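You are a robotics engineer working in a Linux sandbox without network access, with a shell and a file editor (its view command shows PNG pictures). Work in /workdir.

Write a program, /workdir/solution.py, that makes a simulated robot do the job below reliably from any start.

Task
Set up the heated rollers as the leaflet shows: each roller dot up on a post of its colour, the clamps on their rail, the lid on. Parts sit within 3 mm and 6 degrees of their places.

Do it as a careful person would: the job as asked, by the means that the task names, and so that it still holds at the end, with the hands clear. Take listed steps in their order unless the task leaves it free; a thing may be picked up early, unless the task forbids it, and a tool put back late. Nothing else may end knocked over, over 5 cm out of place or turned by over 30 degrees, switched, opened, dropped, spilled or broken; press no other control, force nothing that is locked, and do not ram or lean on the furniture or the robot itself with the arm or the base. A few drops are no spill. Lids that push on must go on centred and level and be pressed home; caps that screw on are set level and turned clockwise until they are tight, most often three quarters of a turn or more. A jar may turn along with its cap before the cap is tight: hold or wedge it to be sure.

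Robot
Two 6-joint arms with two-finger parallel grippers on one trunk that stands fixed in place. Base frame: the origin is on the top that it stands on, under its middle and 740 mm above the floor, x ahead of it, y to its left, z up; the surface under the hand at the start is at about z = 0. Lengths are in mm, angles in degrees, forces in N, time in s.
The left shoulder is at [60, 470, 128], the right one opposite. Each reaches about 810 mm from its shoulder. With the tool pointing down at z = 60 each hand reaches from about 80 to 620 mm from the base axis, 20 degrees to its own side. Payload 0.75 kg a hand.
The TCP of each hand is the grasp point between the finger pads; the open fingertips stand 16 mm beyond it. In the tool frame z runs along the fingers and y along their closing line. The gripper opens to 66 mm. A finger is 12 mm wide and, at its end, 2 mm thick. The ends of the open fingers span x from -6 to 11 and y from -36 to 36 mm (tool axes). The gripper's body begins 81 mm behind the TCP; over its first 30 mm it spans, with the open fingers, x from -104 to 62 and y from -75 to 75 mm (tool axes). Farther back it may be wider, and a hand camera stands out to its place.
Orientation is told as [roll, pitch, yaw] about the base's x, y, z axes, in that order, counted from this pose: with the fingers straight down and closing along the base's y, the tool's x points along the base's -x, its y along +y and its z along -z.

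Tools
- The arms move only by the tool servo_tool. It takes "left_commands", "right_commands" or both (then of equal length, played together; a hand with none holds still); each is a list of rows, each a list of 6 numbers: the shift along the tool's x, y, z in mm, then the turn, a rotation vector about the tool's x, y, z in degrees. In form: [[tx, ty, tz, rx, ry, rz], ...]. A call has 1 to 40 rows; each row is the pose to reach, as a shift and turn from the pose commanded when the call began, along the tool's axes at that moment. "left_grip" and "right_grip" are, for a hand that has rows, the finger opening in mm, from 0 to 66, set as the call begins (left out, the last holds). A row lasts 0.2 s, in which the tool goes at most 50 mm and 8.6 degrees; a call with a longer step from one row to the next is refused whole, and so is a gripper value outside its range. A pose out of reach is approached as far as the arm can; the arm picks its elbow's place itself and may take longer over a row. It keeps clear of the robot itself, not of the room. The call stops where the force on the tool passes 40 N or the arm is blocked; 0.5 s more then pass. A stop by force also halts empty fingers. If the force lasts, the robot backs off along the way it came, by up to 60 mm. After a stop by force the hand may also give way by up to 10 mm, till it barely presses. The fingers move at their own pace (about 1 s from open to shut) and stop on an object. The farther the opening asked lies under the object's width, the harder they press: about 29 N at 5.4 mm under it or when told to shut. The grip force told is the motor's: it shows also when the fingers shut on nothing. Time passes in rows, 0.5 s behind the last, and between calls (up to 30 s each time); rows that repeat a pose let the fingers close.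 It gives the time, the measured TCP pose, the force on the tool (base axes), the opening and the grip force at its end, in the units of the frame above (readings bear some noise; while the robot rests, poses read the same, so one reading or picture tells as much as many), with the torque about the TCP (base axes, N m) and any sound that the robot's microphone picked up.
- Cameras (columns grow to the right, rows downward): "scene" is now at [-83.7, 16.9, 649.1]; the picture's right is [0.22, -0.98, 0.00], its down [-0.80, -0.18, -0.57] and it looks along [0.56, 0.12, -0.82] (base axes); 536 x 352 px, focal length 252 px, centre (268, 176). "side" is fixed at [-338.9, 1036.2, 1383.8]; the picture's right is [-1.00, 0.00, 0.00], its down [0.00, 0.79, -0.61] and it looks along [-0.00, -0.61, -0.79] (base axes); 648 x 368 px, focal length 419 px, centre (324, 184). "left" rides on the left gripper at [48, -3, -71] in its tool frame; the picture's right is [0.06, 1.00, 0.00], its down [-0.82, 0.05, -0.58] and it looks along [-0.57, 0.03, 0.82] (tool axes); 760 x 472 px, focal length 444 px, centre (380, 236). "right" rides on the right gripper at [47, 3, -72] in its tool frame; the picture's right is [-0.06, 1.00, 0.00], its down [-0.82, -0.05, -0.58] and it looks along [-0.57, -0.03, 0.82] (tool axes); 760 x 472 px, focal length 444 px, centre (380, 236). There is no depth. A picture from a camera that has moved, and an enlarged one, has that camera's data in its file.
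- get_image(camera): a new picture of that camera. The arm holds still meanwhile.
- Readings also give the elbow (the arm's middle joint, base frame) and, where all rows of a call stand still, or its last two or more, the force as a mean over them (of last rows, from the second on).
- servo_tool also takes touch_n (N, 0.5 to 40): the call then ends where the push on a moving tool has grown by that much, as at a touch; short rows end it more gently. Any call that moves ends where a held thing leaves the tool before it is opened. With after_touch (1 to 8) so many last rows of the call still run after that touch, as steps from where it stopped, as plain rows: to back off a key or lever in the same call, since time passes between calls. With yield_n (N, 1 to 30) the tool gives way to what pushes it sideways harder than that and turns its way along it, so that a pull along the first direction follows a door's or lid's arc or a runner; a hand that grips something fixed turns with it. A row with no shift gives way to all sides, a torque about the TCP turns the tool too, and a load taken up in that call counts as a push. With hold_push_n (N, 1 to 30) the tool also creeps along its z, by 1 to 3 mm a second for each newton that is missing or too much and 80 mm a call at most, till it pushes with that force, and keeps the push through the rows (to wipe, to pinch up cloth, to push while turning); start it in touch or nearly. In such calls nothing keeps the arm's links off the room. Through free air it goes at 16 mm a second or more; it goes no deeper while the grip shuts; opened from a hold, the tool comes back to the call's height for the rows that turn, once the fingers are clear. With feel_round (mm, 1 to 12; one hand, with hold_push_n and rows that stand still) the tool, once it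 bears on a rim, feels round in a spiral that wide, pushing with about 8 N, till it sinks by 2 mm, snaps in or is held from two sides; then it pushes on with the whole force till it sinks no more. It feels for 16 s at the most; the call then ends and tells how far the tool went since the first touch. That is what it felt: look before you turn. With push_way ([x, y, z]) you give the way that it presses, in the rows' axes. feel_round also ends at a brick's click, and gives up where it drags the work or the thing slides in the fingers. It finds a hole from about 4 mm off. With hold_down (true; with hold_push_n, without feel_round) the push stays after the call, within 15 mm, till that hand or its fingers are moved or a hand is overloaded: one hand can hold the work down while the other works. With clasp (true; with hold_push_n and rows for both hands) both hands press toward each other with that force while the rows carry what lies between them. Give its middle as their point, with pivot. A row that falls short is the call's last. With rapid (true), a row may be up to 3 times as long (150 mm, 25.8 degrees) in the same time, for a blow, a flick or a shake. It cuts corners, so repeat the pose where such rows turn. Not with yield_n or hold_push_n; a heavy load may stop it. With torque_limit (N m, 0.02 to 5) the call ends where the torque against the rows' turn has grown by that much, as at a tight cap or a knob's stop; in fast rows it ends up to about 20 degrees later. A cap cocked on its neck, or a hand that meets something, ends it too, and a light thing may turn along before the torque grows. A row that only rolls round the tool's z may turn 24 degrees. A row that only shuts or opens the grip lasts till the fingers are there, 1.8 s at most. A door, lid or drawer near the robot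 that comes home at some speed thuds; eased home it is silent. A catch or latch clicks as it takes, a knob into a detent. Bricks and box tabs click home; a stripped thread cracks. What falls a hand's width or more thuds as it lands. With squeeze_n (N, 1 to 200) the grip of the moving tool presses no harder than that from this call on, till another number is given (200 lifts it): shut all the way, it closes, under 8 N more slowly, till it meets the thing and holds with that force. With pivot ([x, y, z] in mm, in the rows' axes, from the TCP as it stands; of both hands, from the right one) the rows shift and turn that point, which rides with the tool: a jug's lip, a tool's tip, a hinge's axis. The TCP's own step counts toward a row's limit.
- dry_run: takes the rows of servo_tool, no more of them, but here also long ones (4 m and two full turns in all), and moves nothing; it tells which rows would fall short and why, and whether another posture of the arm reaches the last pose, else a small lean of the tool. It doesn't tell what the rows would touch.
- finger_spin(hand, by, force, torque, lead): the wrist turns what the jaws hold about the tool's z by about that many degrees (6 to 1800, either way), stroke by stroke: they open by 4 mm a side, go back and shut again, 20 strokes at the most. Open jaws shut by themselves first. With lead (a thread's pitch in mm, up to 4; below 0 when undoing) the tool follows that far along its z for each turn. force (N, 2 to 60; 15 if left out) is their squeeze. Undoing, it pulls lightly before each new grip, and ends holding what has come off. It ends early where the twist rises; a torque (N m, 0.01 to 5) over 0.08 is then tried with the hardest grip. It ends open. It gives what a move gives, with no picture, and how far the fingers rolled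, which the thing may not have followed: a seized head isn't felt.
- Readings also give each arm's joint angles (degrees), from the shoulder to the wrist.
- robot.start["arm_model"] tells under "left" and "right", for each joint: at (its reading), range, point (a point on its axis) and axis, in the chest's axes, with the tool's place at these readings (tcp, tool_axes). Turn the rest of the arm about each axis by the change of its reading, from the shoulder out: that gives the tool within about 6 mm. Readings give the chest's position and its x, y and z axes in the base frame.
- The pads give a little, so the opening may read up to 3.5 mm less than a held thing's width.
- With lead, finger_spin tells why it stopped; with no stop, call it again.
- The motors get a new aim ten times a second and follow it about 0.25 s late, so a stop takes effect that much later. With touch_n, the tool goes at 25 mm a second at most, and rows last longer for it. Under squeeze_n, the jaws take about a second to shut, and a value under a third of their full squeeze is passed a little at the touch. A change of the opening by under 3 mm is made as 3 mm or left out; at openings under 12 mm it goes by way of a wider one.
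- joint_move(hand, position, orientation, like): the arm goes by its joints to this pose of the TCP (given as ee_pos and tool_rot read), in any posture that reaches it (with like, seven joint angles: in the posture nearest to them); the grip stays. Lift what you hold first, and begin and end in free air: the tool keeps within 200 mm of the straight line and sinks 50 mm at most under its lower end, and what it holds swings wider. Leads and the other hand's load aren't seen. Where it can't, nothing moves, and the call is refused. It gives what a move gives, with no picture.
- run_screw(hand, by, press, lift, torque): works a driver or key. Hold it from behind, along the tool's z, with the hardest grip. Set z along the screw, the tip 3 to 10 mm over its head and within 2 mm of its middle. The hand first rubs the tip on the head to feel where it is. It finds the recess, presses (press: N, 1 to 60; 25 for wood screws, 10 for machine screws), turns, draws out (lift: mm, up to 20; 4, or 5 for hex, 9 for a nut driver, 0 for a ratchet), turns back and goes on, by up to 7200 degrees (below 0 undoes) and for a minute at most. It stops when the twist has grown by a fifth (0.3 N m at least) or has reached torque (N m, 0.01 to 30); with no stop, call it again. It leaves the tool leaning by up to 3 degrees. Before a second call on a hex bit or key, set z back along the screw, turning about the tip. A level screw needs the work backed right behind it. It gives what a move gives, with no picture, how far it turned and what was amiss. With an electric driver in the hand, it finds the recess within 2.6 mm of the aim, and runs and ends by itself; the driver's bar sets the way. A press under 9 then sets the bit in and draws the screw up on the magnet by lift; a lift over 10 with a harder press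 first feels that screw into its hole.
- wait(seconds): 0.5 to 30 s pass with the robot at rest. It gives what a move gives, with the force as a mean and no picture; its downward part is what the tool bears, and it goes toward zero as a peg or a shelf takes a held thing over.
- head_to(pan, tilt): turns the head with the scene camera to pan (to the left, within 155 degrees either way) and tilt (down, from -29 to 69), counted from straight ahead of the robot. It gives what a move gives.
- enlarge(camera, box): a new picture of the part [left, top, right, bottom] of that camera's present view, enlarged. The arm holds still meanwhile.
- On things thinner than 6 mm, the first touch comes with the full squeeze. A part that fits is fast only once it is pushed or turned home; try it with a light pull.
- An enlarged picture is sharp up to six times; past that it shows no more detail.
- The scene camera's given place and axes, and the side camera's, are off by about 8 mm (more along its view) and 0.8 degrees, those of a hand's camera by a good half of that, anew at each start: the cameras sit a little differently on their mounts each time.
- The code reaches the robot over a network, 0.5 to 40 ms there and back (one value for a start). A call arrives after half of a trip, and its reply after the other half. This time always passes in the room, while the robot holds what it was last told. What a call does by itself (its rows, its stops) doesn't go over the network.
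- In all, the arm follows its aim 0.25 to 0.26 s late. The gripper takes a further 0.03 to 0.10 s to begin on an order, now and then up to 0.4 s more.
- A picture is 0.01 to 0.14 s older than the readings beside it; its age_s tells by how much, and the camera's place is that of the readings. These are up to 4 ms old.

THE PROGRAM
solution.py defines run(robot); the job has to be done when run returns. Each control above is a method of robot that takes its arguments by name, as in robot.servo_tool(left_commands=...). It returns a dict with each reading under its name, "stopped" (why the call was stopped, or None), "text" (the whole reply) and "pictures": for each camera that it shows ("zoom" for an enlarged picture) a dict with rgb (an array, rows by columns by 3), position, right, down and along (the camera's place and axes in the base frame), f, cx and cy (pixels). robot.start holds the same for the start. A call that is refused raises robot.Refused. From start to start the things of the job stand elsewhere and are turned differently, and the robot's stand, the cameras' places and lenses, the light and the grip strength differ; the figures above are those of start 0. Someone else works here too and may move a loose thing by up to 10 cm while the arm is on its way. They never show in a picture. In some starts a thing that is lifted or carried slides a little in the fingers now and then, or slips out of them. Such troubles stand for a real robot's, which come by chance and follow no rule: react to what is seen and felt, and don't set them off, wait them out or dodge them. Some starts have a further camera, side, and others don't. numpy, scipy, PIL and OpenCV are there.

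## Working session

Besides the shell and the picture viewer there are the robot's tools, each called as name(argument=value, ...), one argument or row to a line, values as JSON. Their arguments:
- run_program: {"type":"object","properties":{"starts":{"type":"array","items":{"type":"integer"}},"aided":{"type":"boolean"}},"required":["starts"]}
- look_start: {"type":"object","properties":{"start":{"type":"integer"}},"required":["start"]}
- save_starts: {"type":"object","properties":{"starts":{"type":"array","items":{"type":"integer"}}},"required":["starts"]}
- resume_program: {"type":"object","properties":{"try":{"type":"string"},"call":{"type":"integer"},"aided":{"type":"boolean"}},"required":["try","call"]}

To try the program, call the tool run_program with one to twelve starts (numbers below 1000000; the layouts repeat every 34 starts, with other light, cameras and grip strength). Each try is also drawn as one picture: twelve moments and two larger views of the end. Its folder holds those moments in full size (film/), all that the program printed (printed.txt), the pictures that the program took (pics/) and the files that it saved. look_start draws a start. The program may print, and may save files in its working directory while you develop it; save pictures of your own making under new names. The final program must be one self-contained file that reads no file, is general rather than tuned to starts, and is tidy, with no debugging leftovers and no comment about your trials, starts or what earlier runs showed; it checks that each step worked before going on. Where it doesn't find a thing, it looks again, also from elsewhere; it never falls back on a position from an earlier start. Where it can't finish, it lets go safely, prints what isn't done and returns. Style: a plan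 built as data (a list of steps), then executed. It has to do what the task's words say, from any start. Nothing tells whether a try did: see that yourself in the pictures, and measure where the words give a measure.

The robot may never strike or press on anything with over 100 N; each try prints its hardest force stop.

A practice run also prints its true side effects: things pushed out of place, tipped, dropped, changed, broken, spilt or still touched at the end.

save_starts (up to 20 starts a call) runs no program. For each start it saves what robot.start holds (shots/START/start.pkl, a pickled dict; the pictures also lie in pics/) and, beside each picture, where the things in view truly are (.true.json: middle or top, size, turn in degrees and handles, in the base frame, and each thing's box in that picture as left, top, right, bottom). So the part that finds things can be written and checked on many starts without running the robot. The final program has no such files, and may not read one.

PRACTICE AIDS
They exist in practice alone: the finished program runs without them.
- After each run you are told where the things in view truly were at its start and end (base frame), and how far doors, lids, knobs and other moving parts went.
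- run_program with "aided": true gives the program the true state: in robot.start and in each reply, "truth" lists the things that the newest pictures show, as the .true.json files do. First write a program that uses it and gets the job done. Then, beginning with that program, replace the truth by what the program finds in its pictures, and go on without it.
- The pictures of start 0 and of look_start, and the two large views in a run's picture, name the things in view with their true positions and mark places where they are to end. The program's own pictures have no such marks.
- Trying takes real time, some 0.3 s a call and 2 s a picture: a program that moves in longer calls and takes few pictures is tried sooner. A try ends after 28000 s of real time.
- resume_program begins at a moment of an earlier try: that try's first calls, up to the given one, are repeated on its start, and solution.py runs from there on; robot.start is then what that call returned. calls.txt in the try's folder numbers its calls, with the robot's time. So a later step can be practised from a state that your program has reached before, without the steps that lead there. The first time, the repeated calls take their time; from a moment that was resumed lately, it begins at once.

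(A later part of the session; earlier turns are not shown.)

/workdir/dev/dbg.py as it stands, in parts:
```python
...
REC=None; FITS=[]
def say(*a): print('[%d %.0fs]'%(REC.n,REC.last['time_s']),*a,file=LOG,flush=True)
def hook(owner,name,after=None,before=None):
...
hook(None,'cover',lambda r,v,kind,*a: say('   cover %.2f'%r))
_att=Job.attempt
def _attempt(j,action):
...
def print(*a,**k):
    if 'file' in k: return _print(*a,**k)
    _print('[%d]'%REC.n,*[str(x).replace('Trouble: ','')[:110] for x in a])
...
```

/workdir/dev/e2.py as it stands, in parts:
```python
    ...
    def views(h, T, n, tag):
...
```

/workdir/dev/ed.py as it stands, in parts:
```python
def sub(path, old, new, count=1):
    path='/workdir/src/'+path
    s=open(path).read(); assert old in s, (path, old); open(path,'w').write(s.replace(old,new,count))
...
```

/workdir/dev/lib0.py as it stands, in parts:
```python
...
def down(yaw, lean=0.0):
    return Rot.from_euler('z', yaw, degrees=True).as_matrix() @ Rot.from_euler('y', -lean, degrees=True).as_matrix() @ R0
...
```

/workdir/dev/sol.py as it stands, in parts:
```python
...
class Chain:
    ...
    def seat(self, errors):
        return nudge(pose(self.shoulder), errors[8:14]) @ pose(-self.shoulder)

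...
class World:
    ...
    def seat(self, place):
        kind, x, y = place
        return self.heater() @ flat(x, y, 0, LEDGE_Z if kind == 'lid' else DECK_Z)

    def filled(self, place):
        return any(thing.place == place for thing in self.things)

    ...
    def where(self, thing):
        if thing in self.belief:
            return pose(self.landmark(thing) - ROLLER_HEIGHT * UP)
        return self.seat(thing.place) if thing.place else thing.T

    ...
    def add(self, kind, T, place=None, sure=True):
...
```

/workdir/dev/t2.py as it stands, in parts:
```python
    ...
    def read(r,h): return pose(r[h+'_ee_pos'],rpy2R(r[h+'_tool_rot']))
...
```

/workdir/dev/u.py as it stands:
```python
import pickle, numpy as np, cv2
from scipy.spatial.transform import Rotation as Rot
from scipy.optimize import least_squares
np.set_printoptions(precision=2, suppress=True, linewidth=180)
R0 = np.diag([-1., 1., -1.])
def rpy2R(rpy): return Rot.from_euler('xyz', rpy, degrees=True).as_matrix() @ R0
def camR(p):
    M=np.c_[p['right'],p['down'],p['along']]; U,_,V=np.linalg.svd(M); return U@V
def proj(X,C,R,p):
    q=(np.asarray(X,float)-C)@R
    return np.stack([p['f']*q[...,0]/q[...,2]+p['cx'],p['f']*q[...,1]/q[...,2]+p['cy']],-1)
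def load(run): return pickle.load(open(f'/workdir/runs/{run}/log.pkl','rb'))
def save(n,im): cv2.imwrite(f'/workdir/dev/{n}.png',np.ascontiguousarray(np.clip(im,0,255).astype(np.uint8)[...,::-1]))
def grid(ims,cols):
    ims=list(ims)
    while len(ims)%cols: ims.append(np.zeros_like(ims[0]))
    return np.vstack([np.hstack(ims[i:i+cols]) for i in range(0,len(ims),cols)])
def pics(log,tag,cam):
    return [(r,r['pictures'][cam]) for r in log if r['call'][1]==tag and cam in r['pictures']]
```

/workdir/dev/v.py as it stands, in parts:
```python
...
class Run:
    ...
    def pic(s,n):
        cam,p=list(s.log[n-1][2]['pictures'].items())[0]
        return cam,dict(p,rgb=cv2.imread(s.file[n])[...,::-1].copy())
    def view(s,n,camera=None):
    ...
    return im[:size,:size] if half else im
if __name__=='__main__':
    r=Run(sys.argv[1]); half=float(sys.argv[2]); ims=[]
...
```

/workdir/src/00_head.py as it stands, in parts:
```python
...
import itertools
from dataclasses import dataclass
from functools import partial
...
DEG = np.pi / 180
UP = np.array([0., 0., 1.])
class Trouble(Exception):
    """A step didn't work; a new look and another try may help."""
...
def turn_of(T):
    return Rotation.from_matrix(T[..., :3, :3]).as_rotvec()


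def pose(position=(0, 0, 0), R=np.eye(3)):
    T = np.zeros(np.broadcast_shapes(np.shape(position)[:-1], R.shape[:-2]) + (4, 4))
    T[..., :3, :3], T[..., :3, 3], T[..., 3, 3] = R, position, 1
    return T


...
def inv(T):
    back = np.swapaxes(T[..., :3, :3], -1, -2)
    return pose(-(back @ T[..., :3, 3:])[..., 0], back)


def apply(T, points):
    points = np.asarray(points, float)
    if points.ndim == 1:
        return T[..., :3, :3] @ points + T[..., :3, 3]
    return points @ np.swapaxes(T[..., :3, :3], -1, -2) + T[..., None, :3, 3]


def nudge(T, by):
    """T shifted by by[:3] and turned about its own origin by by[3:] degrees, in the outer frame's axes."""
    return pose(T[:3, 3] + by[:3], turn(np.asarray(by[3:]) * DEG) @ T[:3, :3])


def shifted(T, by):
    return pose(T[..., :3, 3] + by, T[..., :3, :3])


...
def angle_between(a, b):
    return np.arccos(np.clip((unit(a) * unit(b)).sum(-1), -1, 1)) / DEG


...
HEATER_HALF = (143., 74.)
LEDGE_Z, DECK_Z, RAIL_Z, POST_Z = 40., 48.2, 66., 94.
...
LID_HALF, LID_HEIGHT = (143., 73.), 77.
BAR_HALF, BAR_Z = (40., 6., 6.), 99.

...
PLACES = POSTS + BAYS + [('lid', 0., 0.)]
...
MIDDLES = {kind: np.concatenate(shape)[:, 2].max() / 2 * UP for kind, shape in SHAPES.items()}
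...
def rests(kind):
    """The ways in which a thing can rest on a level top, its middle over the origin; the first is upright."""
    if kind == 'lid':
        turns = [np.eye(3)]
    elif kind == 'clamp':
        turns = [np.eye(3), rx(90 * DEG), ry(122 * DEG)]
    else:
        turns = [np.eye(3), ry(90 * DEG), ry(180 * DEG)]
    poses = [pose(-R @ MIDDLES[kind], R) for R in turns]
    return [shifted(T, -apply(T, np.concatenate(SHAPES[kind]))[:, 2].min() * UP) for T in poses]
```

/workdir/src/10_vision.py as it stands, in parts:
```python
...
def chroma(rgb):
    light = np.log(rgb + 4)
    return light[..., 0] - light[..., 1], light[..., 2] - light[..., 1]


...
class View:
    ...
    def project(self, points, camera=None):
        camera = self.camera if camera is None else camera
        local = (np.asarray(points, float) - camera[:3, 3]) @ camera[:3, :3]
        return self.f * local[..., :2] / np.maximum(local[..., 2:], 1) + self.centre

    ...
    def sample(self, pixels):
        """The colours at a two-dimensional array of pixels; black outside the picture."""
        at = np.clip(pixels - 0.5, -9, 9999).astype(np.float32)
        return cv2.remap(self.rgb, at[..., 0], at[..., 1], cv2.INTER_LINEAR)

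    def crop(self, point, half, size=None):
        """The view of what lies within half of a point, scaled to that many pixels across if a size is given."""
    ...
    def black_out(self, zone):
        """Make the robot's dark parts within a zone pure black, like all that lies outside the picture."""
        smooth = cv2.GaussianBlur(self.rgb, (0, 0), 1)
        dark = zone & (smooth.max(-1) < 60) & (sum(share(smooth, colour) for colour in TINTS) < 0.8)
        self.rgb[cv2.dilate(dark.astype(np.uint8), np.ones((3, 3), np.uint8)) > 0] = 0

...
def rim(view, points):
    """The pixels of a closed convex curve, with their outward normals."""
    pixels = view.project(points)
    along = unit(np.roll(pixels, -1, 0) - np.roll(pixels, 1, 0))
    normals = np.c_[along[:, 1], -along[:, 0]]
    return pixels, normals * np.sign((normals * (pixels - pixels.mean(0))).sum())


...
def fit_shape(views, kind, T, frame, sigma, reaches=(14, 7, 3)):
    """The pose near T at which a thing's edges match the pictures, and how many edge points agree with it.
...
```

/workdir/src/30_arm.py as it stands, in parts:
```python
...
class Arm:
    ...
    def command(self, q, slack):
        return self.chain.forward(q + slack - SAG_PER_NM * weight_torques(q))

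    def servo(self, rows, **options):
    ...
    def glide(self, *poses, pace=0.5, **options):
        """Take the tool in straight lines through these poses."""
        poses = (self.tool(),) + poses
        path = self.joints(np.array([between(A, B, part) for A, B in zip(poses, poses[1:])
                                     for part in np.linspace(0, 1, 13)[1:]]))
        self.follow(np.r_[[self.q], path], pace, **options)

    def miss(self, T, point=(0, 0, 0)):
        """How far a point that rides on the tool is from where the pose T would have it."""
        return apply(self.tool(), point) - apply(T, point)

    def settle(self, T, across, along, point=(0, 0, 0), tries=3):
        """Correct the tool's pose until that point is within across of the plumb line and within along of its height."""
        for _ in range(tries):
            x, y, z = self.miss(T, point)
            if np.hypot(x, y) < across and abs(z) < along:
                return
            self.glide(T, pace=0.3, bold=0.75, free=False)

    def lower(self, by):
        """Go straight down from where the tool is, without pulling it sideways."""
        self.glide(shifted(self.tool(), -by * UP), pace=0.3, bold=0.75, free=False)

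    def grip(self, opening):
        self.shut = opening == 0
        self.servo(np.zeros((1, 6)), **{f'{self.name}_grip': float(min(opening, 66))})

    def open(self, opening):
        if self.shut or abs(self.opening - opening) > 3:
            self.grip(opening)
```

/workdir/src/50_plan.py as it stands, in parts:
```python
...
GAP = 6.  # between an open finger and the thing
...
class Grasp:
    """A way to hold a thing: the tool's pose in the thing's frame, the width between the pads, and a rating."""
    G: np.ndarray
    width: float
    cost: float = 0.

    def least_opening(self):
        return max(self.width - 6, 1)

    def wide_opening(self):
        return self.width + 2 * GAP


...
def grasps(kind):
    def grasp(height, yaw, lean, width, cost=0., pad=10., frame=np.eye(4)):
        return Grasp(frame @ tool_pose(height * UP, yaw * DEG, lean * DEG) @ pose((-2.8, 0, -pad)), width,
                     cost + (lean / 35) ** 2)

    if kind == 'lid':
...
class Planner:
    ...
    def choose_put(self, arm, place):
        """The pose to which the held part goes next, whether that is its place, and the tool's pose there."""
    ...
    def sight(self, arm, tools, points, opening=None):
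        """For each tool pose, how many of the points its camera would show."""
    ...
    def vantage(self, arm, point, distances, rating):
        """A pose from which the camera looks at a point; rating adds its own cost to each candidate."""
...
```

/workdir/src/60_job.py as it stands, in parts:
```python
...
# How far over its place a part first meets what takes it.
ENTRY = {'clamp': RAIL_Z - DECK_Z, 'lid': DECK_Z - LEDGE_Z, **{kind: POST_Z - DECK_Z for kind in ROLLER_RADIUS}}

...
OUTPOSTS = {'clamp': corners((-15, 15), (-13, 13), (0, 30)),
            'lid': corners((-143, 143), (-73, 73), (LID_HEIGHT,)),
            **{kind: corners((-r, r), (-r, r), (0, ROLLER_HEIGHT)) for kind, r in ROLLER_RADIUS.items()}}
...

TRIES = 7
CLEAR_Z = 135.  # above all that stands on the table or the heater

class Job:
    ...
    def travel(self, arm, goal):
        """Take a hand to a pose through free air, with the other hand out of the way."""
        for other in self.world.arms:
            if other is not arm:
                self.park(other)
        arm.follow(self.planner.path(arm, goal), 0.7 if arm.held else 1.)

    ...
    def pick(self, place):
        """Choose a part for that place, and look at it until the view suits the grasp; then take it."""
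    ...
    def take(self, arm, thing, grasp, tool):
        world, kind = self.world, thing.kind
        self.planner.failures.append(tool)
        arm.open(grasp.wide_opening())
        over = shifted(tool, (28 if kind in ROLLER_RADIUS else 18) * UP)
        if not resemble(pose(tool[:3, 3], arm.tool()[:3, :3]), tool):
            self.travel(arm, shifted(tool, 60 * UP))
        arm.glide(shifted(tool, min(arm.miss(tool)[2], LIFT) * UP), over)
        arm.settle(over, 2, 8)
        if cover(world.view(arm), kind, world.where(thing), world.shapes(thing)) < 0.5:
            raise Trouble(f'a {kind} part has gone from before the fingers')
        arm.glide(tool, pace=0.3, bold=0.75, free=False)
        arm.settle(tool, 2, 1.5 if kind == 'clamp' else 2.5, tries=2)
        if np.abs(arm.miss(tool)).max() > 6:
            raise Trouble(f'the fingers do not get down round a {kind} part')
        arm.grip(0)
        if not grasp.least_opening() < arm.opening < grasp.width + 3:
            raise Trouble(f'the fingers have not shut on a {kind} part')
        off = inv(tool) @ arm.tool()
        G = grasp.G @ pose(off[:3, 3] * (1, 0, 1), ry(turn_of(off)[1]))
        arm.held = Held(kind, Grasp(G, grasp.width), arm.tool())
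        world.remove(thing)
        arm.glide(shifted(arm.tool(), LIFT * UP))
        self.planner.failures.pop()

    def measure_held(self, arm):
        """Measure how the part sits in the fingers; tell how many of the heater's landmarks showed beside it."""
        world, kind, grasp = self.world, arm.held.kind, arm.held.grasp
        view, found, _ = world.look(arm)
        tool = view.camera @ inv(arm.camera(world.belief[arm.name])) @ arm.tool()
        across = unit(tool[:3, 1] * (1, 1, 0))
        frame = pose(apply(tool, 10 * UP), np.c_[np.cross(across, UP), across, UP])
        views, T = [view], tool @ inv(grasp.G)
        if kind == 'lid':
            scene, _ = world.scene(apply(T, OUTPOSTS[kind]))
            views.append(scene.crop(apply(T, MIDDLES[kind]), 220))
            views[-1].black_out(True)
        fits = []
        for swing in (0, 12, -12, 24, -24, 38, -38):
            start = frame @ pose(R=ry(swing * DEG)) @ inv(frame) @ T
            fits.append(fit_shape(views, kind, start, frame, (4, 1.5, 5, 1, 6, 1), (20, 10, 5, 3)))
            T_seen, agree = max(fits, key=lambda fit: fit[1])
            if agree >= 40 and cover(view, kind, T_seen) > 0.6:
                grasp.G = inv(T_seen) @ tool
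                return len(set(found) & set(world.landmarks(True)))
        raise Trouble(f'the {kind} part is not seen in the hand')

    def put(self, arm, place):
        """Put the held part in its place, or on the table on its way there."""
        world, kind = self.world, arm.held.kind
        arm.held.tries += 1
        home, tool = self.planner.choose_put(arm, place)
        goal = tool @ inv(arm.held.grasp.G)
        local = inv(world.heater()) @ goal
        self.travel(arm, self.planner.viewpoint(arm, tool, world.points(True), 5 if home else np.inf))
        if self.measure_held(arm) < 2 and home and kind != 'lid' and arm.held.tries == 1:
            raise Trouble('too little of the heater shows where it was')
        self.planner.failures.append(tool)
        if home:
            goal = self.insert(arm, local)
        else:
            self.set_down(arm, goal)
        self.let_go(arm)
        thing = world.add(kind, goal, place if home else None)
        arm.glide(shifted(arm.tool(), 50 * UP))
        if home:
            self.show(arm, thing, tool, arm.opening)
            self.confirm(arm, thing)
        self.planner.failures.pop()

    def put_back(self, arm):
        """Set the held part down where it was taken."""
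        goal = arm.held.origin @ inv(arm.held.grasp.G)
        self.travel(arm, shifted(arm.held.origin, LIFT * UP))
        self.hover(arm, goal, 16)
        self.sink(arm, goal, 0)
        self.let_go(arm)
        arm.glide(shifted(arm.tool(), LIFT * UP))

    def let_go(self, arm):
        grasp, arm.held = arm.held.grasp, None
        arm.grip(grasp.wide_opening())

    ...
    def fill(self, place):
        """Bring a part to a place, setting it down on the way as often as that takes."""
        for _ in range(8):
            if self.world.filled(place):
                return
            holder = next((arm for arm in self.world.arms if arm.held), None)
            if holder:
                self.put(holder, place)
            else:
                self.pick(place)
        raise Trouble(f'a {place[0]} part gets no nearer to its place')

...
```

```bash
cd /workdir/dev && for s in 0 13; do sed -n '/PICK/,$p' ../runs/017_start$s/trace.txt | tail -n +12 | cut -c1-125 | grep -v "travel\|cover"; echo; done
```

```text
[24 38s]    grip 24.0 -> 24.6 0.1
[25 38s]   look l marks 0 found 0 heater 0 res 0.0/0.0 jit [0. 0. 0. 0. 0. 0.] H [329.3 137.2  89.2]
[25 38s]   fit lid agree 75 d [-1.9  2.4  1.6] [0.1 0.5 0.1] at [357.8 461.7  54. ]
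[25 38s]  PICK ('lid', 0.0, 0.0) l at [357.3 461.7   1.5] lean 1 w 12.0
[27 44s]    glide l z125 miss [-1.2  0.3  0.4] rot [-0.2  0.1 -0.2] F [0.9 0.2 1.6]
[29 45s]    glide l z107 miss [-0.2  0.4 -0.9] rot [-0.2  0.  -0.1] F [1.  0.4 1. ]
[30 46s]    grip 0 -> 13.4 29.5
[31 48s]    glide l z186 miss [-1.7  0.  -2.8] rot [ 0.1  0.5 -0.1] F [ 0.2  0.1 -4.1]
[31 48s]  PUT ('lid', 0.0, 0.0) home [329.3 134.5 144.7] lean 0
[33 55s]   look l marks 1 found 0 heater 0 res 0.0/0.0 jit [0. 0. 0. 0. 0. 0.] H [329.3 137.2  89.2]
[36 56s]   fit lid agree 252 d [-1.8 -2.3  0.1] [ 2.1 -1.  -0.1] at [329.8 138.5 183.1]
[37 58s]    glide l z166 miss [-0.8 -0.4  1.3] rot [-0.3 -0.1 -0.2] F [ 0.  -1.2 -1.4]
[38 58s]   look l marks 0 found 0 heater 0 res 0.0/0.0 jit [0. 0. 0. 0. 0. 0.] H [329.3 137.2  89.2]
[41 60s]   fit lid agree 293 d [-0.6 -1.5  0.5] [ 1.4 -0.2  0.1] at [328.2 136.6 115.4]
[42 61s]    glide l z162 miss [-0.5  1.5 -1.2] rot [-0.   0.2  0.2] F [-4.5  4.9 -4.2]
[43 62s]    glide l z162 miss [ 0.9  0.8 -0.3] rot [0.2 0.2 0. ] F [-3.6  5.  -4.5]
[44 64s]    glide l z162 miss [ 1.9  0.1 -1.7] rot [ 0.1 -0.1  0. ] F [ 4.5 -4.3 -1.9]
[45 65s]    glide l z162 miss [ 0.4 -0.1 -0.5] rot [-0.1 -0.2 -0.2] F [ 3.9 -4.3 -0.9]
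[46 66s]    glide l z144 miss [-0.3 -0.1  4.5] rot [-0.5 -0.2  0.1] F [ 1.1 -0.1  5. ]
[47 67s]    glide l z143 miss [-1.7 -0.3  2.9] rot [-0.1 -0.1 -0.1] F [-2.9  3.4  8.7]
[47 67s] LEFT 2.8791268232454854
[48 68s]    glide l z143 miss [-0.   0.   2.9] rot [-0.  -0.  -0.1] F [-2.8  2.4 13. ]
[48 68s] LEFT 2.878451624233378
[49 68s]   look l marks 0 found 0 heater 0 res 0.0/0.0 jit [0. 0. 0. 0. 0. 0.] H [329.3 137.2  89.2]
[53 71s]    grip 24.0 -> 23.7 0.0
[54 72s]    glide l z201 miss [-0.9  1.6  6.2] rot [-0.   0.1 -0.4] F [ 1.   1.7 -2.8]
[55 72s]   look l marks 1 found 0 heater 0 res 0.0/0.0 jit [0. 0. 0. 0. 0. 0.] H [329.3 137.2  89.2]
[57 75s]   look l marks 1 found 1 heater 1 res 0.0/0.0 jit [ 0.  -0.   0.1 -0.  -0.  -0. ] H [329.3 137.1  89.2]
[60 82s]   look l marks 1 found 0 heater 0 res 0.0/0.0 jit [0. 0. 0. 0. 0. 0.] H [329.3 137.1  89.2]
[63 91s]   look l marks 2 found 1 heater 1 res 0.1/0.1 jit [-0.  -0.   0.1 -0.   0.  -0. ] H [329.3 137.3  89.2]
[66 99s]   look l marks 1 found 1 heater 1 res 0.0/0.0 jit [-0.  0. -0. -0.  0.  0.] H [329.2 137.3  89.2]

[25 42s]    grip 24.0 -> 23.8 0.0
[26 42s]   look l marks 1 found 0 heater 0 res 0.0/0.0 jit [0. 0. 0. 0. 0. 0.] H [347.9 -48.3 179.2]
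[26 42s]   fit lid agree 114 d [ 7.8 -4.4  1.7] [ 0.2 -0.3  0.6] at [345.9 291.9  54.2]
[26 42s]  PICK ('lid', 0.0, 0.0) l at [346.1 292.    1.7] lean 45 w 12.0
[28 52s]    glide l z126 miss [ 0.6 -1.2 -0.3] rot [ 0.  -0.  -0.3] F [-0.4  0.   0.8]
[30 54s]    glide l z108 miss [ 0.4 -0.1 -0.4] rot [0.2 0.1 0.1] F [-0.8 -0.7  1.4]
[31 54s]    grip 0 -> 13.7 23.8
[32 56s]    glide l z187 miss [-0.4 -0.8 -1.5] rot [ 0.1  0.5 -0.1] F [ 0.2 -0.4 -3.8]
[32 56s]  PUT ('lid', 0.0, 0.0) home [346.2 -48.2 144.9] lean 45
[34 61s]   look l marks 0 found 0 heater 0 res 0.0/0.0 jit [0. 0. 0. 0. 0. 0.] H [347.9 -48.3 179.2]
[37 62s]   fit lid agree 155 d [ 1.  -0.3  1.4] [-0.4  0.6 -0.7] at [347.9 -48.3 175.9]
[38 64s]    glide l z164 miss [ 0.3  1.4 -0.9] rot [0.  0.2 0.2] F [-0.9  2.2 -1.1]
[39 64s]   look l marks 1 found 0 heater 0 res 0.0/0.0 jit [0. 0. 0. 0. 0. 0.] H [347.9 -48.3 179.2]
[42 65s]   fit lid agree 146 d [1.7 0.  0.2] [ 0.1  0.4 -0.1] at [349.1 -46.8 112.5]
[43 67s]    glide l z161 miss [1.8 0.2 1. ] rot [-0.2  0.4 -0.1] F [-0.4  0.7 -1.7]
[44 68s]    glide l z161 miss [0.3 0.3 0.2] rot [ 0.1 -0.4 -0. ] F [ 0.2  2.7 -1.8]
[45 69s]    glide l z161 miss [2.2 0.5 1.3] rot [ 0.3 -0.4 -0.1] F [-1.6  4.6 -3.9]
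[46 70s]    glide l z161 miss [ 1.3 -0.   1.4] rot [-0.3 -0.  -0. ] F [ 2.  -7.1 -2. ]
[47 71s]    glide l z143 miss [ 1.9 -3.5 10. ] rot [-0.9 -1.1 -1. ] F [ 1.3 -5.9  4.6]
[48 72s]    glide l z142 miss [-0.1 -3.3  8.4] rot [-0.6 -1.  -0.9] F [ 0.1 -4.3  5.9]
[48 72s] LEFT 8.54830009794162
[49 74s]    glide l z142 miss [-0.2 -1.2  7.6] rot [-0.4 -1.3  0.1] F [-3.9 -0.4 11. ]
[49 74s] LEFT 7.788964592579845
[50 74s]   look l marks 2 found 0 heater 0 res 0.0/0.0 jit [0. 0. 0. 0. 0. 0.] H [347.9 -48.3 179.2]
[54 76s]    grip 24.0 -> 24.1 0.0
[55 78s]    glide l z203 miss [ 0.6  0.7 11. ] rot [-0.9 -0.5 -0.3] F [-2.2  4.  -2.2]
[56 78s]   look l marks 1 found 0 heater 0 res 0.0/0.0 jit [0. 0. 0. 0. 0. 0.] H [347.9 -48.3 179.2]
[58 81s]   look l marks 9 found 8 heater 2 res 0.1/0.1 jit [ 0. -0. -0. -0. -0.  0.] H [348.  -48.2 179.2]
[60 84s]   look l marks 2 found 2 heater 2 res 0.0/0.1 jit [ 0.1 -0.1  0.1 -0.   0.   0.1] H [347.8 -48.2 179.2]
[62 88s]   look l marks 3 found 1 heater 1 res 0.1/0.1 jit [-0.   0.  -0.1  0.   0.   0. ] H [347.8 -48.3 179.2]
[62 88s] TROUBLE there is no room to look from
```

```bash
cd /workdir/dev && cat > l1.py <<'E'
from v import *
def im(r,n):
    v=r.view(n); a=np.clip(v.rgb*1.25,0,255).astype(np.uint8); a=cv2.resize(a,(608,378),interpolation=cv2.INTER_AREA); cv2.putText(a,str(n),(5,20),0,.6,(255,255,0),2); return a
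if __name__=='__main__':
    ims=[]
    for spec in sys.argv[1:]:
        name,ns=spec.split(':'); r=Run(name); ims+=[im(r,int(n)) for n in ns.split(',')]
    while len(ims)%3: ims.append(ims[0]*0)
    save('g',grid(ims,3))
E
python l1.py 017_start0:33,38,49,57,60,63 017_start13:39,58,60
```

```text
(no output)
```

View /workdir/dev/g.png

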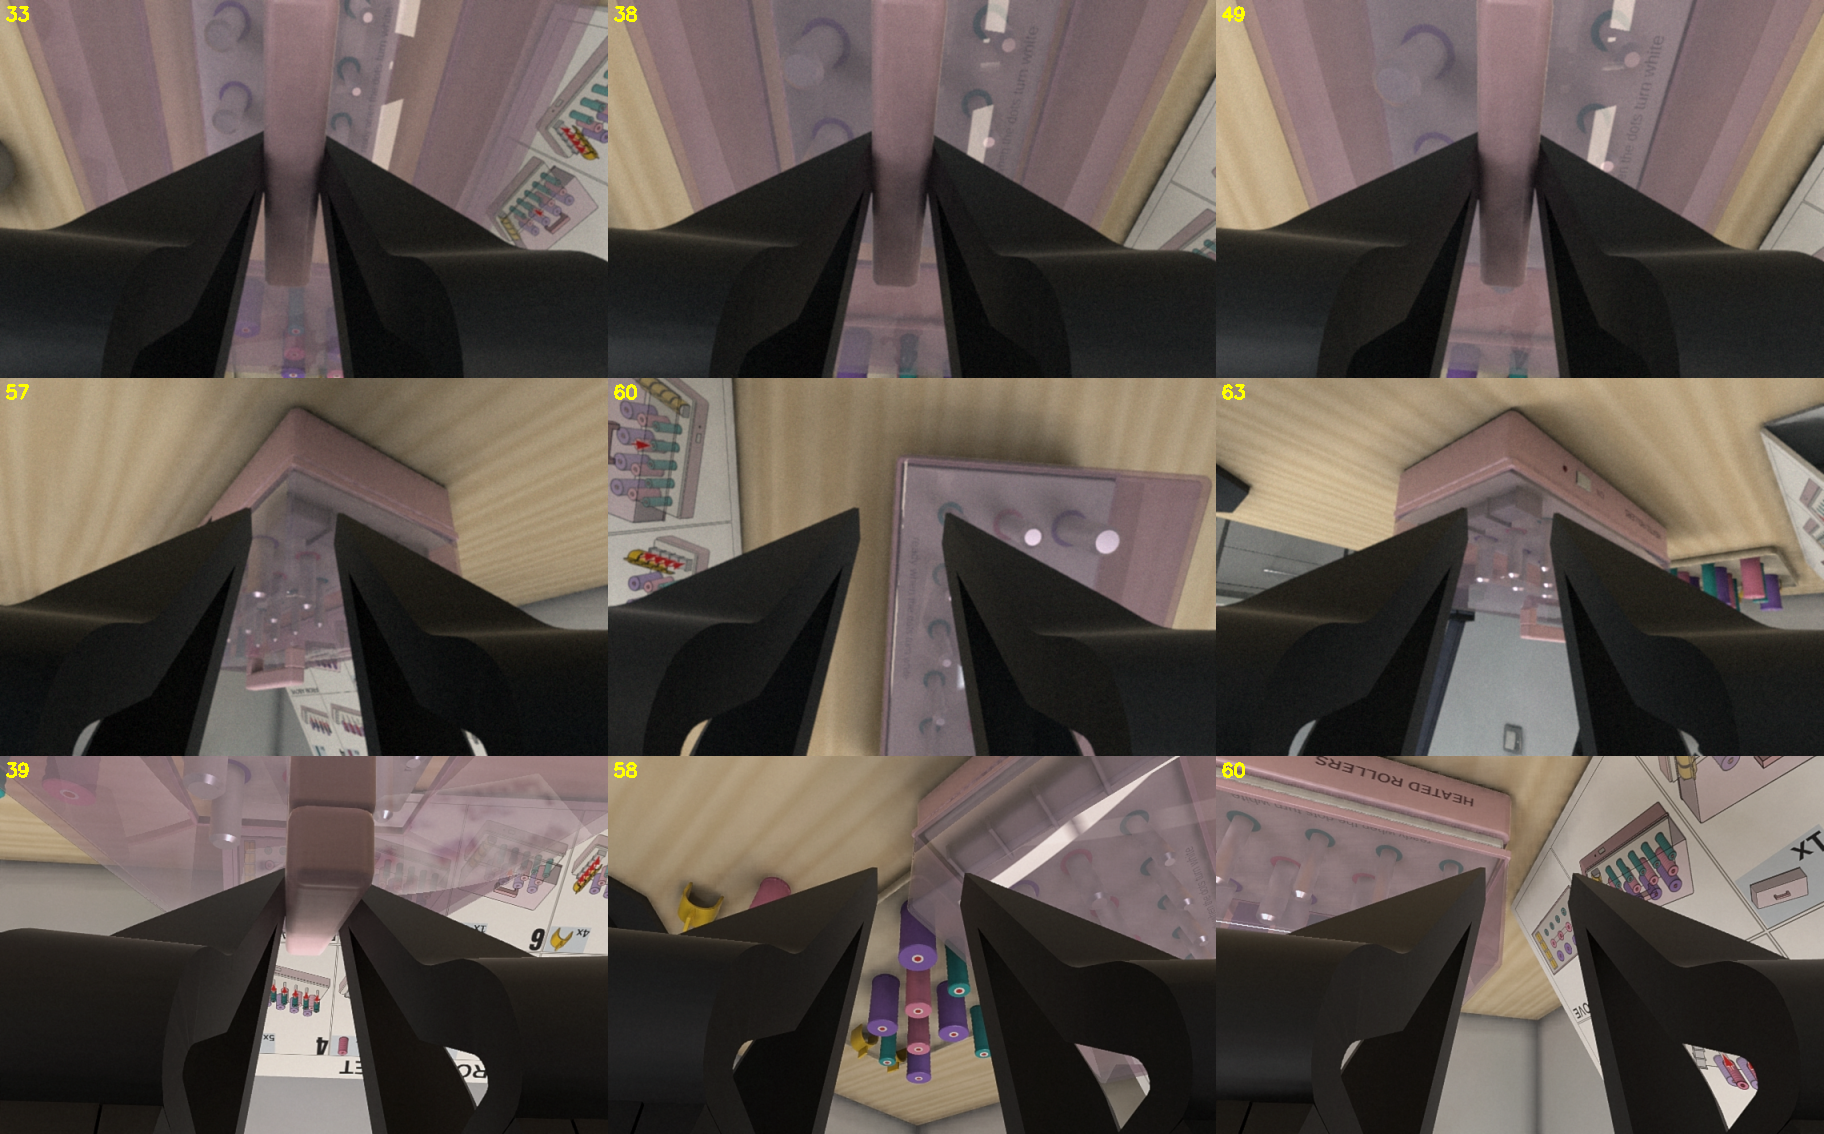

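```bash
cd /workdir/dev && cat > l2.py <<'E'
from v import *
def z(r,n,box,w=900):
    v=r.view(n); x0,y0,x1,y1=box; a=np.clip(v.rgb*1.25,0,255).astype(np.uint8)[y0:y1,x0:x1]; return cv2.resize(a,(w,int(w*(y1-y0)/(x1-x0))),interpolation=cv2.INTER_CUBIC)
r0=Run('017_start0'); r1=Run('017_start13')
a=[z(r0,63,(220,20,560,190)),z(r1,60,(60,0,400,170))]
def sc(r):
    n=max(r.file); ns=[k for k in r.file if k>n-4 and r.pic(k)[0]=='zoom']; print(ns,[r.log[k-1][1] for k in ns]); return np.concatenate([cv2.resize(r.pic(k)[1]['rgb'],(450,296)) for k in (ns*2)[:2]],1)
save('g',np.concatenate([np.concatenate(a,1),np.concatenate([sc(r0),sc(r1)],1)]))
E
python l2.py
```

```text
[70] [{'camera': 'scene', 'box': [145, 116, 279, 204]}]
[66] [{'camera': 'scene', 'box': [218, 116, 352, 204]}]
```

View /workdir/dev/g.png

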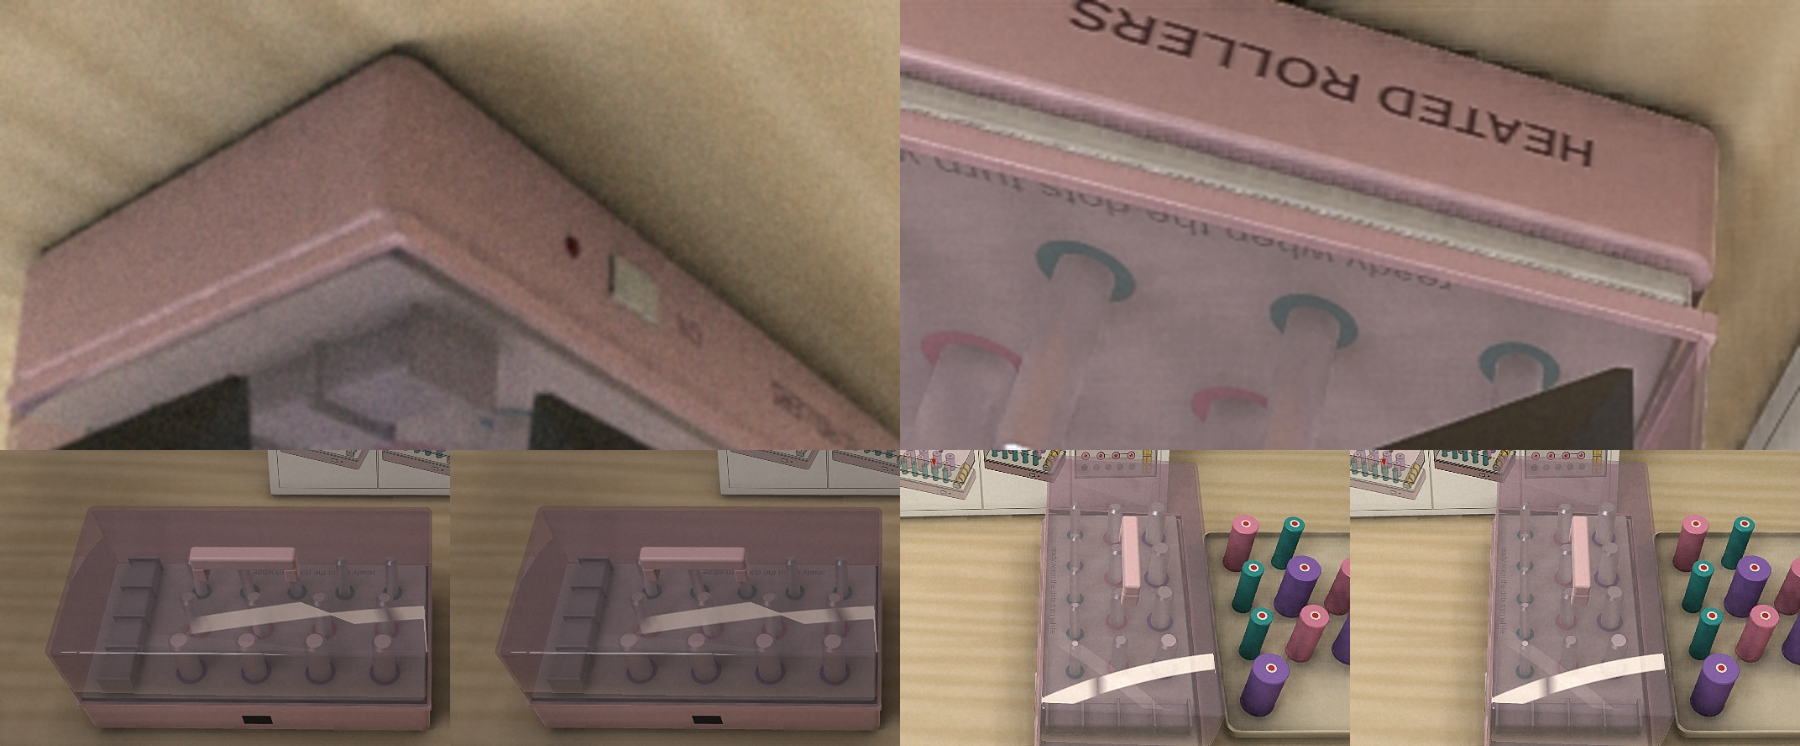

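```bash
cd /workdir/dev && python - <<'E'
from ed import *
sub('30_arm.py',"""    def grip(self, opening):
""","""    def relax(self):
        \"\"\"Bring the command back to where the tool is, so that it stops pushing.\"\"\"
        step = inv(self.command(self.q, self.slack)) @ self.command(self.q, 0)
        self.slack = np.zeros(6)
        self.servo(np.outer((0.5, 1, 1), np.r_[step[:3, 3], turn_of(step) / DEG]))

    def grip(self, opening):
""")
sub('50_plan.py',"""    cost: float = 0.

    def least""","""    cost: float = 0.
    gap: float = GAP

    def least""")
sub('50_plan.py',"return self.width + 2 * GAP","return self.width + 2 * self.gap")
sub('50_plan.py',"""                     cost + (lean / 35) ** 2)
""","""                     cost + (lean / 35) ** 2, 2 * GAP if kind == 'lid' else GAP)
""")
sub('60_job.py',"Grasp(G, grasp.width)","replace(grasp, G=G)")
sub('00_head.py',"import dataclass","import dataclass, replace")
sub('00_head.py',"BAR_HALF, BAR_Z = (40., 6., 6.), 99.","BAR_HALF, BAR_Z = (40., 6.8, 6.), 99.")
sub('60_job.py',"""        if kind == 'lid':
            scene, _ = world.scene(apply(T, OUTPOSTS[kind]))
            views.append(scene.crop(apply(T, MIDDLES[kind]), 220))
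            views[-1].black_out(True)
        fits = []
""","""        fits = []
""")
sub('60_job.py',"views, T = [view], tool @ inv(grasp.G)","T = tool @ inv(grasp.G)")
sub('60_job.py',"fit_shape(views, kind, start, frame","fit_shape([view], kind, start, frame")
sub('60_job.py',"ENTRY = {'clamp': RAIL_Z - DECK_Z, 'lid': DECK_Z - LEDGE_Z, **","ENTRY = {'clamp': RAIL_Z - DECK_Z, **")
sub('60_job.py',"""
TRIES = 7""","""
# The lid's way into its seat: one corner dips beside the deck, the end wall and then the long wall slide up
# against the deck, and the far walls come down.  Rows are x, y, z in the seat's frame, then roll and pitch.
LID_WAY = np.array([(5, 5, 22, -2.3, 1.1), (5, 5, 6.5, -2.3, 1.1), (-4, 5, 6, -2.3, 1.1), (-2, 5, 2.5, -2.6, 0),
                    (-1, -4, 2.5, -2.6, 0), (0, -2, -2.5, 0, 0)])

TRIES = 7""")
sub('60_job.py',"""        world, kind = self.world, arm.held.kind
        arm.held.tries += 1
        home,""","""        world, kind = self.world, arm.held.kind
        home,""")
sub('60_job.py',"and home and kind != 'lid' and arm","and home and arm")
sub('60_job.py',"""    def put_back(self, arm):""","""    def measure_lid(self, arm):
        \"\"\"See with the scene camera where along its bar the lid hangs in the fingers.\"\"\"
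        grasp = arm.held.grasp
        T = arm.tool() @ inv(grasp.G)
        view = self.world.scene(apply(T, OUTPOSTS['lid']))[0].crop(apply(T, MIDDLES['lid']), 230, 320)
        view.black_out(True)
        bar = T @ pose(BAR_Z * UP)
        seen, agree = fit_shape([view], 'lid', T, bar, (15, 2, 2, 0.1, 3, 0.5), (24, 12, 6, 3))
        slide = apply(inv(T) @ seen, BAR_Z * UP)[0]
        if agree < 30 or abs(slide) > 15:
            raise Trouble('the lid does not hang as it should')
        if abs(slide) > 4:
            grasp.G = pose((-slide, 0, 0)) @ grasp.G

    def put_lid(self, arm, place):
        world, G = self.world, arm.held.grasp.G
        self.measure_lid(arm)
        _, tool = self.planner.choose_put(arm, place)
        G = inv(world.seat(place)) @ tool
        self.travel(arm, shifted(tool, 100 * UP))
        for end in (1, -1):
            way = [world.seat(place) @ nudge(np.eye(4), np.r_[row * (end, 1, 1, 1, end), 0]) @ G for row in LID_WAY]
            arm.glide(shifted(way[0], max(arm.miss(way[0])[2], 0) * UP), way[0])
            arm.settle(way[0], 1.5, 4)
            arm.glide(*way[1:], pace=0.1, bold=0.75, free=False)
            left = arm.miss(tool)[2]
            if left > 2:
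                arm.lower(left + 1)
            arm.relax()
            left = arm.miss(tool)[2]
            if left < 3.5:
                break
        self.let_go(arm)
        thing = world.add('lid', arm.tool() @ inv(G) , place)
        arm.glide(shifted(arm.tool(), 50 * UP))
        self.check_lid(arm, thing)

    def check_lid(self, arm, thing):
        \"\"\"Look at two sides of the heater: where the lid isn't down, the deck shows under its rim.\"\"\"
        world = self.world
        heater = world.heater()
        shoulder = apply(inv(heater), arm.chain.shoulder)
        for axis in (0, 1):
            outward = np.sign(shoulder[axis]) * np.eye(3)[axis]
            along = np.eye(3)[1 - axis] * HEATER_HALF[1 - axis]
            middle = outward * (HEATER_HALF[axis] - 2) + (LEDGE_Z + 4) * UP
            joint = apply(heater, middle + np.linspace(-0.9, 0.9, 30)[:, None] * along)

            def rating(tools):
                slant = angle_between(apply(tools, arm.mount[:3, 3]) - joint.mean(0), heater[:3, :3] @ outward + 0.8 * UP)
                return (slant / 12) ** 2 - self.planner.sight(arm, tools, joint) / 3

            self.travel(arm, self.planner.vantage(arm, joint.mean(0), (170, 210, 250), rating))
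            if gapes(world.view(arm), joint):
                thing.place = None

    def put_back(self, arm):""")
sub('60_job.py',"""            if holder:
                self.put(holder, place)
""","""            if holder:
                holder.held.tries += 1
                (self.put_lid if place[0] == 'lid' else self.put)(holder, place)
""")
open('../src/10_vision.py','a').write('''

def gapes(view, joint):
    """Whether a pale strip shows along a good part of the joint between the heater's pink body and the lid."""
    rgb = view.sample(view.project(joint[:, None] + np.arange(-8, 8, 0.5)[:, None] * UP))
    seen = rgb.max(-1).min(1) > 3
    pale = ((chroma(rgb)[0] < 0.13) & (rgb.max(-1) > 40)).sum(1) / 2
    if seen.sum() < len(joint) / 3:
        raise Trouble('the rim of the lid is not to be seen')
    return (pale[seen] > 2).mean() > 0.25
''')
s=open('dbg.py').read()
s=s.replace("_att=Job.attempt","""def _g(r,view,joint):
    rgb = view.sample(view.project(joint[:, None] + np.arange(-8, 8, 0.5)[:, None] * UP)); seen = rgb.max(-1).min(1) > 3
    pale = ((chroma(rgb)[0] < 0.13) & (rgb.max(-1) > 40)).sum(1) / 2
    say('  GAPES',r,np.where(seen,pale,-1)[::2],'umin %.2f'%np.median(chroma(rgb)[0][seen].min(1)))
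    FITS.append((REC.n,'joint',joint,None,[(view.camera,)]))
hook(None,'gapes',_g)
hook(Arm,'relax',lambda r,a: say('   relax',a.tool()[:3,3],'F',np.array(REC.last[a.name+'_force'])))
_att=Job.attempt""")
open('dbg.py','w').write(s)
E
cat > lidx.py <<'E'

def _lidtest(self):
    place=PLACES[-1]
    self.pick(place)
    arm=next(a for a in self.world.arms if a.held)
    self.put_lid(arm,place)
    print('LID',self.world.filled(place))
Job.lidtest=_lidtest
PLAN=[('survey',),('lidtest',)]
TRIES=1
E
cd ..; ./build.sh dev/lidx.py dev/dbg.py
```

```text
(no output)
```

run_program(
  starts=[3,13,4],
)

```text
start 3: the program ran to its end; ended at 72 s after 41 calls; force stops 0; side effects: none; picture: runs/018_start3/film.png
truly, at the start (base frame, mm): roller heater middle [339.0, -35.0, 47.0], turned -3.0 degrees; large purple hair roller middle [281.0, -185.0, 35.0], turned 90.0 degrees; large purple hair roller middle [397.0, -235.0, 35.0], turned 90.0 degrees; large purple hair roller middle [339.0, -285.0, 35.0], turned 90.0 degrees; large purple hair roller middle [455.0, -335.0, 35.0], turned 90.0 degrees; medium pink hair roller middle [455.0, -185.0, 35.0], turned 90.0 degrees; medium pink hair roller middle [339.0, -235.0, 35.0], turned 90.0 degrees; medium pink hair roller middle [397.0, -285.0, 35.0], turned 90.0 degrees; medium pink hair roller middle [187.0, -281.0, 13.0], turned -3.0 degrees; small teal hair roller middle [339.0, -185.0, 35.0], turned 90.0 degrees; small teal hair roller middle [455.0, -235.0, 35.0], turned 90.0 degrees; small teal hair roller middle [201.0, -361.0, 10.0], turned 53.0 degrees; small teal hair roller middle [397.0, -335.0, 35.0], turned 90.0 degrees; small teal hair roller middle [397.0, -185.0, 35.0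], turned 90.0 degrees; yellow roller clamp middle [266.0, -251.0, 23.0], turned -105.0 degrees; yellow roller clamp middle [339.0, -383.0, 23.0], turned -15.0 degrees
truly, at the end (base frame, mm): roller heater middle [339.0, -35.0, 47.0], turned -3.0 degrees; large purple hair roller middle [281.0, -185.0, 35.0], turned 90.0 degrees; large purple hair roller middle [397.0, -235.0, 35.0], turned 90.0 degrees; large purple hair roller middle [339.0, -285.0, 35.0], turned 90.0 degrees; large purple hair roller middle [455.0, -335.0, 35.0], turned 90.0 degrees; medium pink hair roller middle [455.0, -185.0, 35.0], turned 90.0 degrees; medium pink hair roller middle [339.0, -235.0, 35.0], turned 90.0 degrees; medium pink hair roller middle [397.0, -285.0, 35.0], turned 90.0 degrees; medium pink hair roller middle [187.0, -281.0, 13.0], turned -3.0 degrees; small teal hair roller middle [339.0, -185.0, 35.0], turned 90.0 degrees; small teal hair roller middle [455.0, -235.0, 35.0], turned 90.0 degrees; small teal hair roller middle [201.0, -361.0, 10.0], turned 53.0 degrees; small teal hair roller middle [397.0, -335.0, 35.0], turned 90.0 degrees; small teal hair roller middle [397.0, -185.0, 35.0], turned 90.0 degrees; yellow roller clamp middle [266.0, -251.0, 23.0], turned -105.0 degrees; yellow roller clamp middle [339.0, -383.0, 23.0], turned -15.0 degrees
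[39] a lid part has slipped out of the fingers
[41] Not in place: purple, purple, purple, purple, pink, pink, pink, pink, teal, teal, teal, teal, teal, clamp, cla
[41] calls 41 sim 72 real 51

start 13: the program ran to its end; ended at 83 s after 47 calls; force stops 0; side effects: none; picture: runs/018_start13/film.png
truly, at the start (base frame, mm): roller heater middle [346.0, -47.0, 47.0], turned 180.0 degrees; large purple hair roller middle [281.0, -185.0, 35.0], turned 90.0 degrees; large purple hair roller middle [397.0, -235.0, 35.0], turned 90.0 degrees; large purple hair roller middle [339.0, -285.0, 35.0], turned 90.0 degrees; large purple hair roller middle [455.0, -335.0, 35.0], turned 90.0 degrees; medium pink hair roller middle [455.0, -185.0, 35.0], turned 90.0 degrees; medium pink hair roller middle [339.0, -235.0, 35.0], turned 90.0 degrees; medium pink hair roller middle [397.0, -285.0, 35.0], turned 90.0 degrees; medium pink hair roller middle [178.0, -268.0, 31.0], turned 14.0 degrees; small teal hair roller middle [339.0, -185.0, 35.0], turned 90.0 degrees; small teal hair roller middle [455.0, -235.0, 35.0], turned 90.0 degrees; small teal hair roller middle [176.0, -349.0, 31.0], turned -68.0 degrees; small teal hair roller middle [397.0, -335.0, 35.0], turned 90.0 degrees; small teal hair roller middle [397.0, -185.0, 35.0], turned 90.0 degrees; yellow roller clamp middle [139.0, -329.0, 19.0], turned -167.0 degrees; yellow roller clamp middle [339.0, -383.0, 23.0], turned -15.0 degrees
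truly, at the end (base frame, mm): roller heater middle [346.0, -47.0, 47.0], turned 180.0 degrees; large purple hair roller middle [281.0, -185.0, 35.0], turned 90.0 degrees; large purple hair roller middle [397.0, -235.0, 35.0], turned 90.0 degrees; large purple hair roller middle [339.0, -285.0, 35.0], turned 90.0 degrees; large purple hair roller middle [455.0, -335.0, 35.0], turned 90.0 degrees; medium pink hair roller middle [455.0, -185.0, 35.0], turned 90.0 degrees; medium pink hair roller middle [339.0, -235.0, 35.0], turned 90.0 degrees; medium pink hair roller middle [397.0, -285.0, 35.0], turned 90.0 degrees; medium pink hair roller middle [178.0, -268.0, 31.0], turned 14.0 degrees; small teal hair roller middle [339.0, -185.0, 35.0], turned 90.0 degrees; small teal hair roller middle [455.0, -235.0, 35.0], turned 90.0 degrees; small teal hair roller middle [176.0, -349.0, 31.0], turned -68.0 degrees; small teal hair roller middle [397.0, -335.0, 35.0], turned 90.0 degrees; small teal hair roller middle [397.0, -185.0, 35.0], turned 90.0 degrees; yellow roller clamp middle [139.0, -329.0, 19.0], turned -167.0 degrees; yellow roller clamp middle [339.0, -383.0, 23.0], turned -15.0 degrees
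[46] LID False
[47] Not in place: purple, purple, purple, purple, pink, pink, pink, pink, teal, teal, teal, teal, teal, clamp, cla
[47] calls 47 sim 84 real 62

start 4: the program ran to its end; ended at 52 s after 26 calls; force stops 0; side effects: none; picture: runs/018_start4/film.png
truly, at the start (base frame, mm): roller heater middle [294.0, 134.0, 47.0], turned 19.0 degrees; large purple hair roller middle [281.0, -185.0, 35.0], turned 90.0 degrees; large purple hair roller middle [397.0, -235.0, 35.0], turned 90.0 degrees; large purple hair roller middle [339.0, -285.0, 35.0], turned 90.0 degrees; large purple hair roller middle [455.0, -335.0, 35.0], turned 90.0 degrees; medium pink hair roller middle [455.0, -185.0, 35.0], turned 90.0 degrees; medium pink hair roller middle [339.0, -235.0, 35.0], turned 90.0 degrees; medium pink hair roller middle [397.0, -285.0, 35.0], turned 90.0 degrees; medium pink hair roller middle [198.0, -205.0, 31.0], turned 25.0 degrees; small teal hair roller middle [339.0, -185.0, 35.0], turned 90.0 degrees; small teal hair roller middle [455.0, -235.0, 35.0], turned 90.0 degrees; small teal hair roller middle [133.0, -371.0, 31.0], turned 152.0 degrees; small teal hair roller middle [397.0, -335.0, 35.0], turned 90.0 degrees; small teal hair roller middle [397.0, -185.0, 35.0], turned 90.0 degrees; yellow roller clamp middle [238.0, -283.0, 21.0], turned 19.0 degrees; yellow roller clamp middle [339.0, -383.0, 23.0], turned -15.0 degrees
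truly, at the end (base frame, mm): roller heater middle [250.0, 92.0, 47.0], turned 17.0 degrees; large purple hair roller middle [281.0, -185.0, 35.0], turned 90.0 degrees; large purple hair roller middle [397.0, -235.0, 35.0], turned 90.0 degrees; large purple hair roller middle [339.0, -285.0, 35.0], turned 90.0 degrees; large purple hair roller middle [455.0, -335.0, 35.0], turned 90.0 degrees; medium pink hair roller middle [455.0, -185.0, 35.0], turned 90.0 degrees; medium pink hair roller middle [339.0, -235.0, 35.0], turned 90.0 degrees; medium pink hair roller middle [397.0, -285.0, 35.0], turned 90.0 degrees; medium pink hair roller middle [198.0, -205.0, 31.0], turned 25.0 degrees; small teal hair roller middle [339.0, -185.0, 35.0], turned 90.0 degrees; small teal hair roller middle [455.0, -235.0, 35.0], turned 90.0 degrees; small teal hair roller middle [133.0, -371.0, 31.0], turned 152.0 degrees; small teal hair roller middle [397.0, -335.0, 35.0], turned 90.0 degrees; small teal hair roller middle [397.0, -185.0, 35.0], turned 90.0 degrees; yellow roller clamp middle [238.0, -283.0, 21.0], turned 19.0 degrees; yellow roller clamp middle [339.0, -383.0, 23.0], turned -15.0 degrees
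[25] the left camera does not make out the heater
[26] Not in place: purple, purple, purple, purple, pink, pink, pink, pink, teal, teal, teal, teal, teal, clamp, cla
[26] calls 26 sim 52 real 36
```

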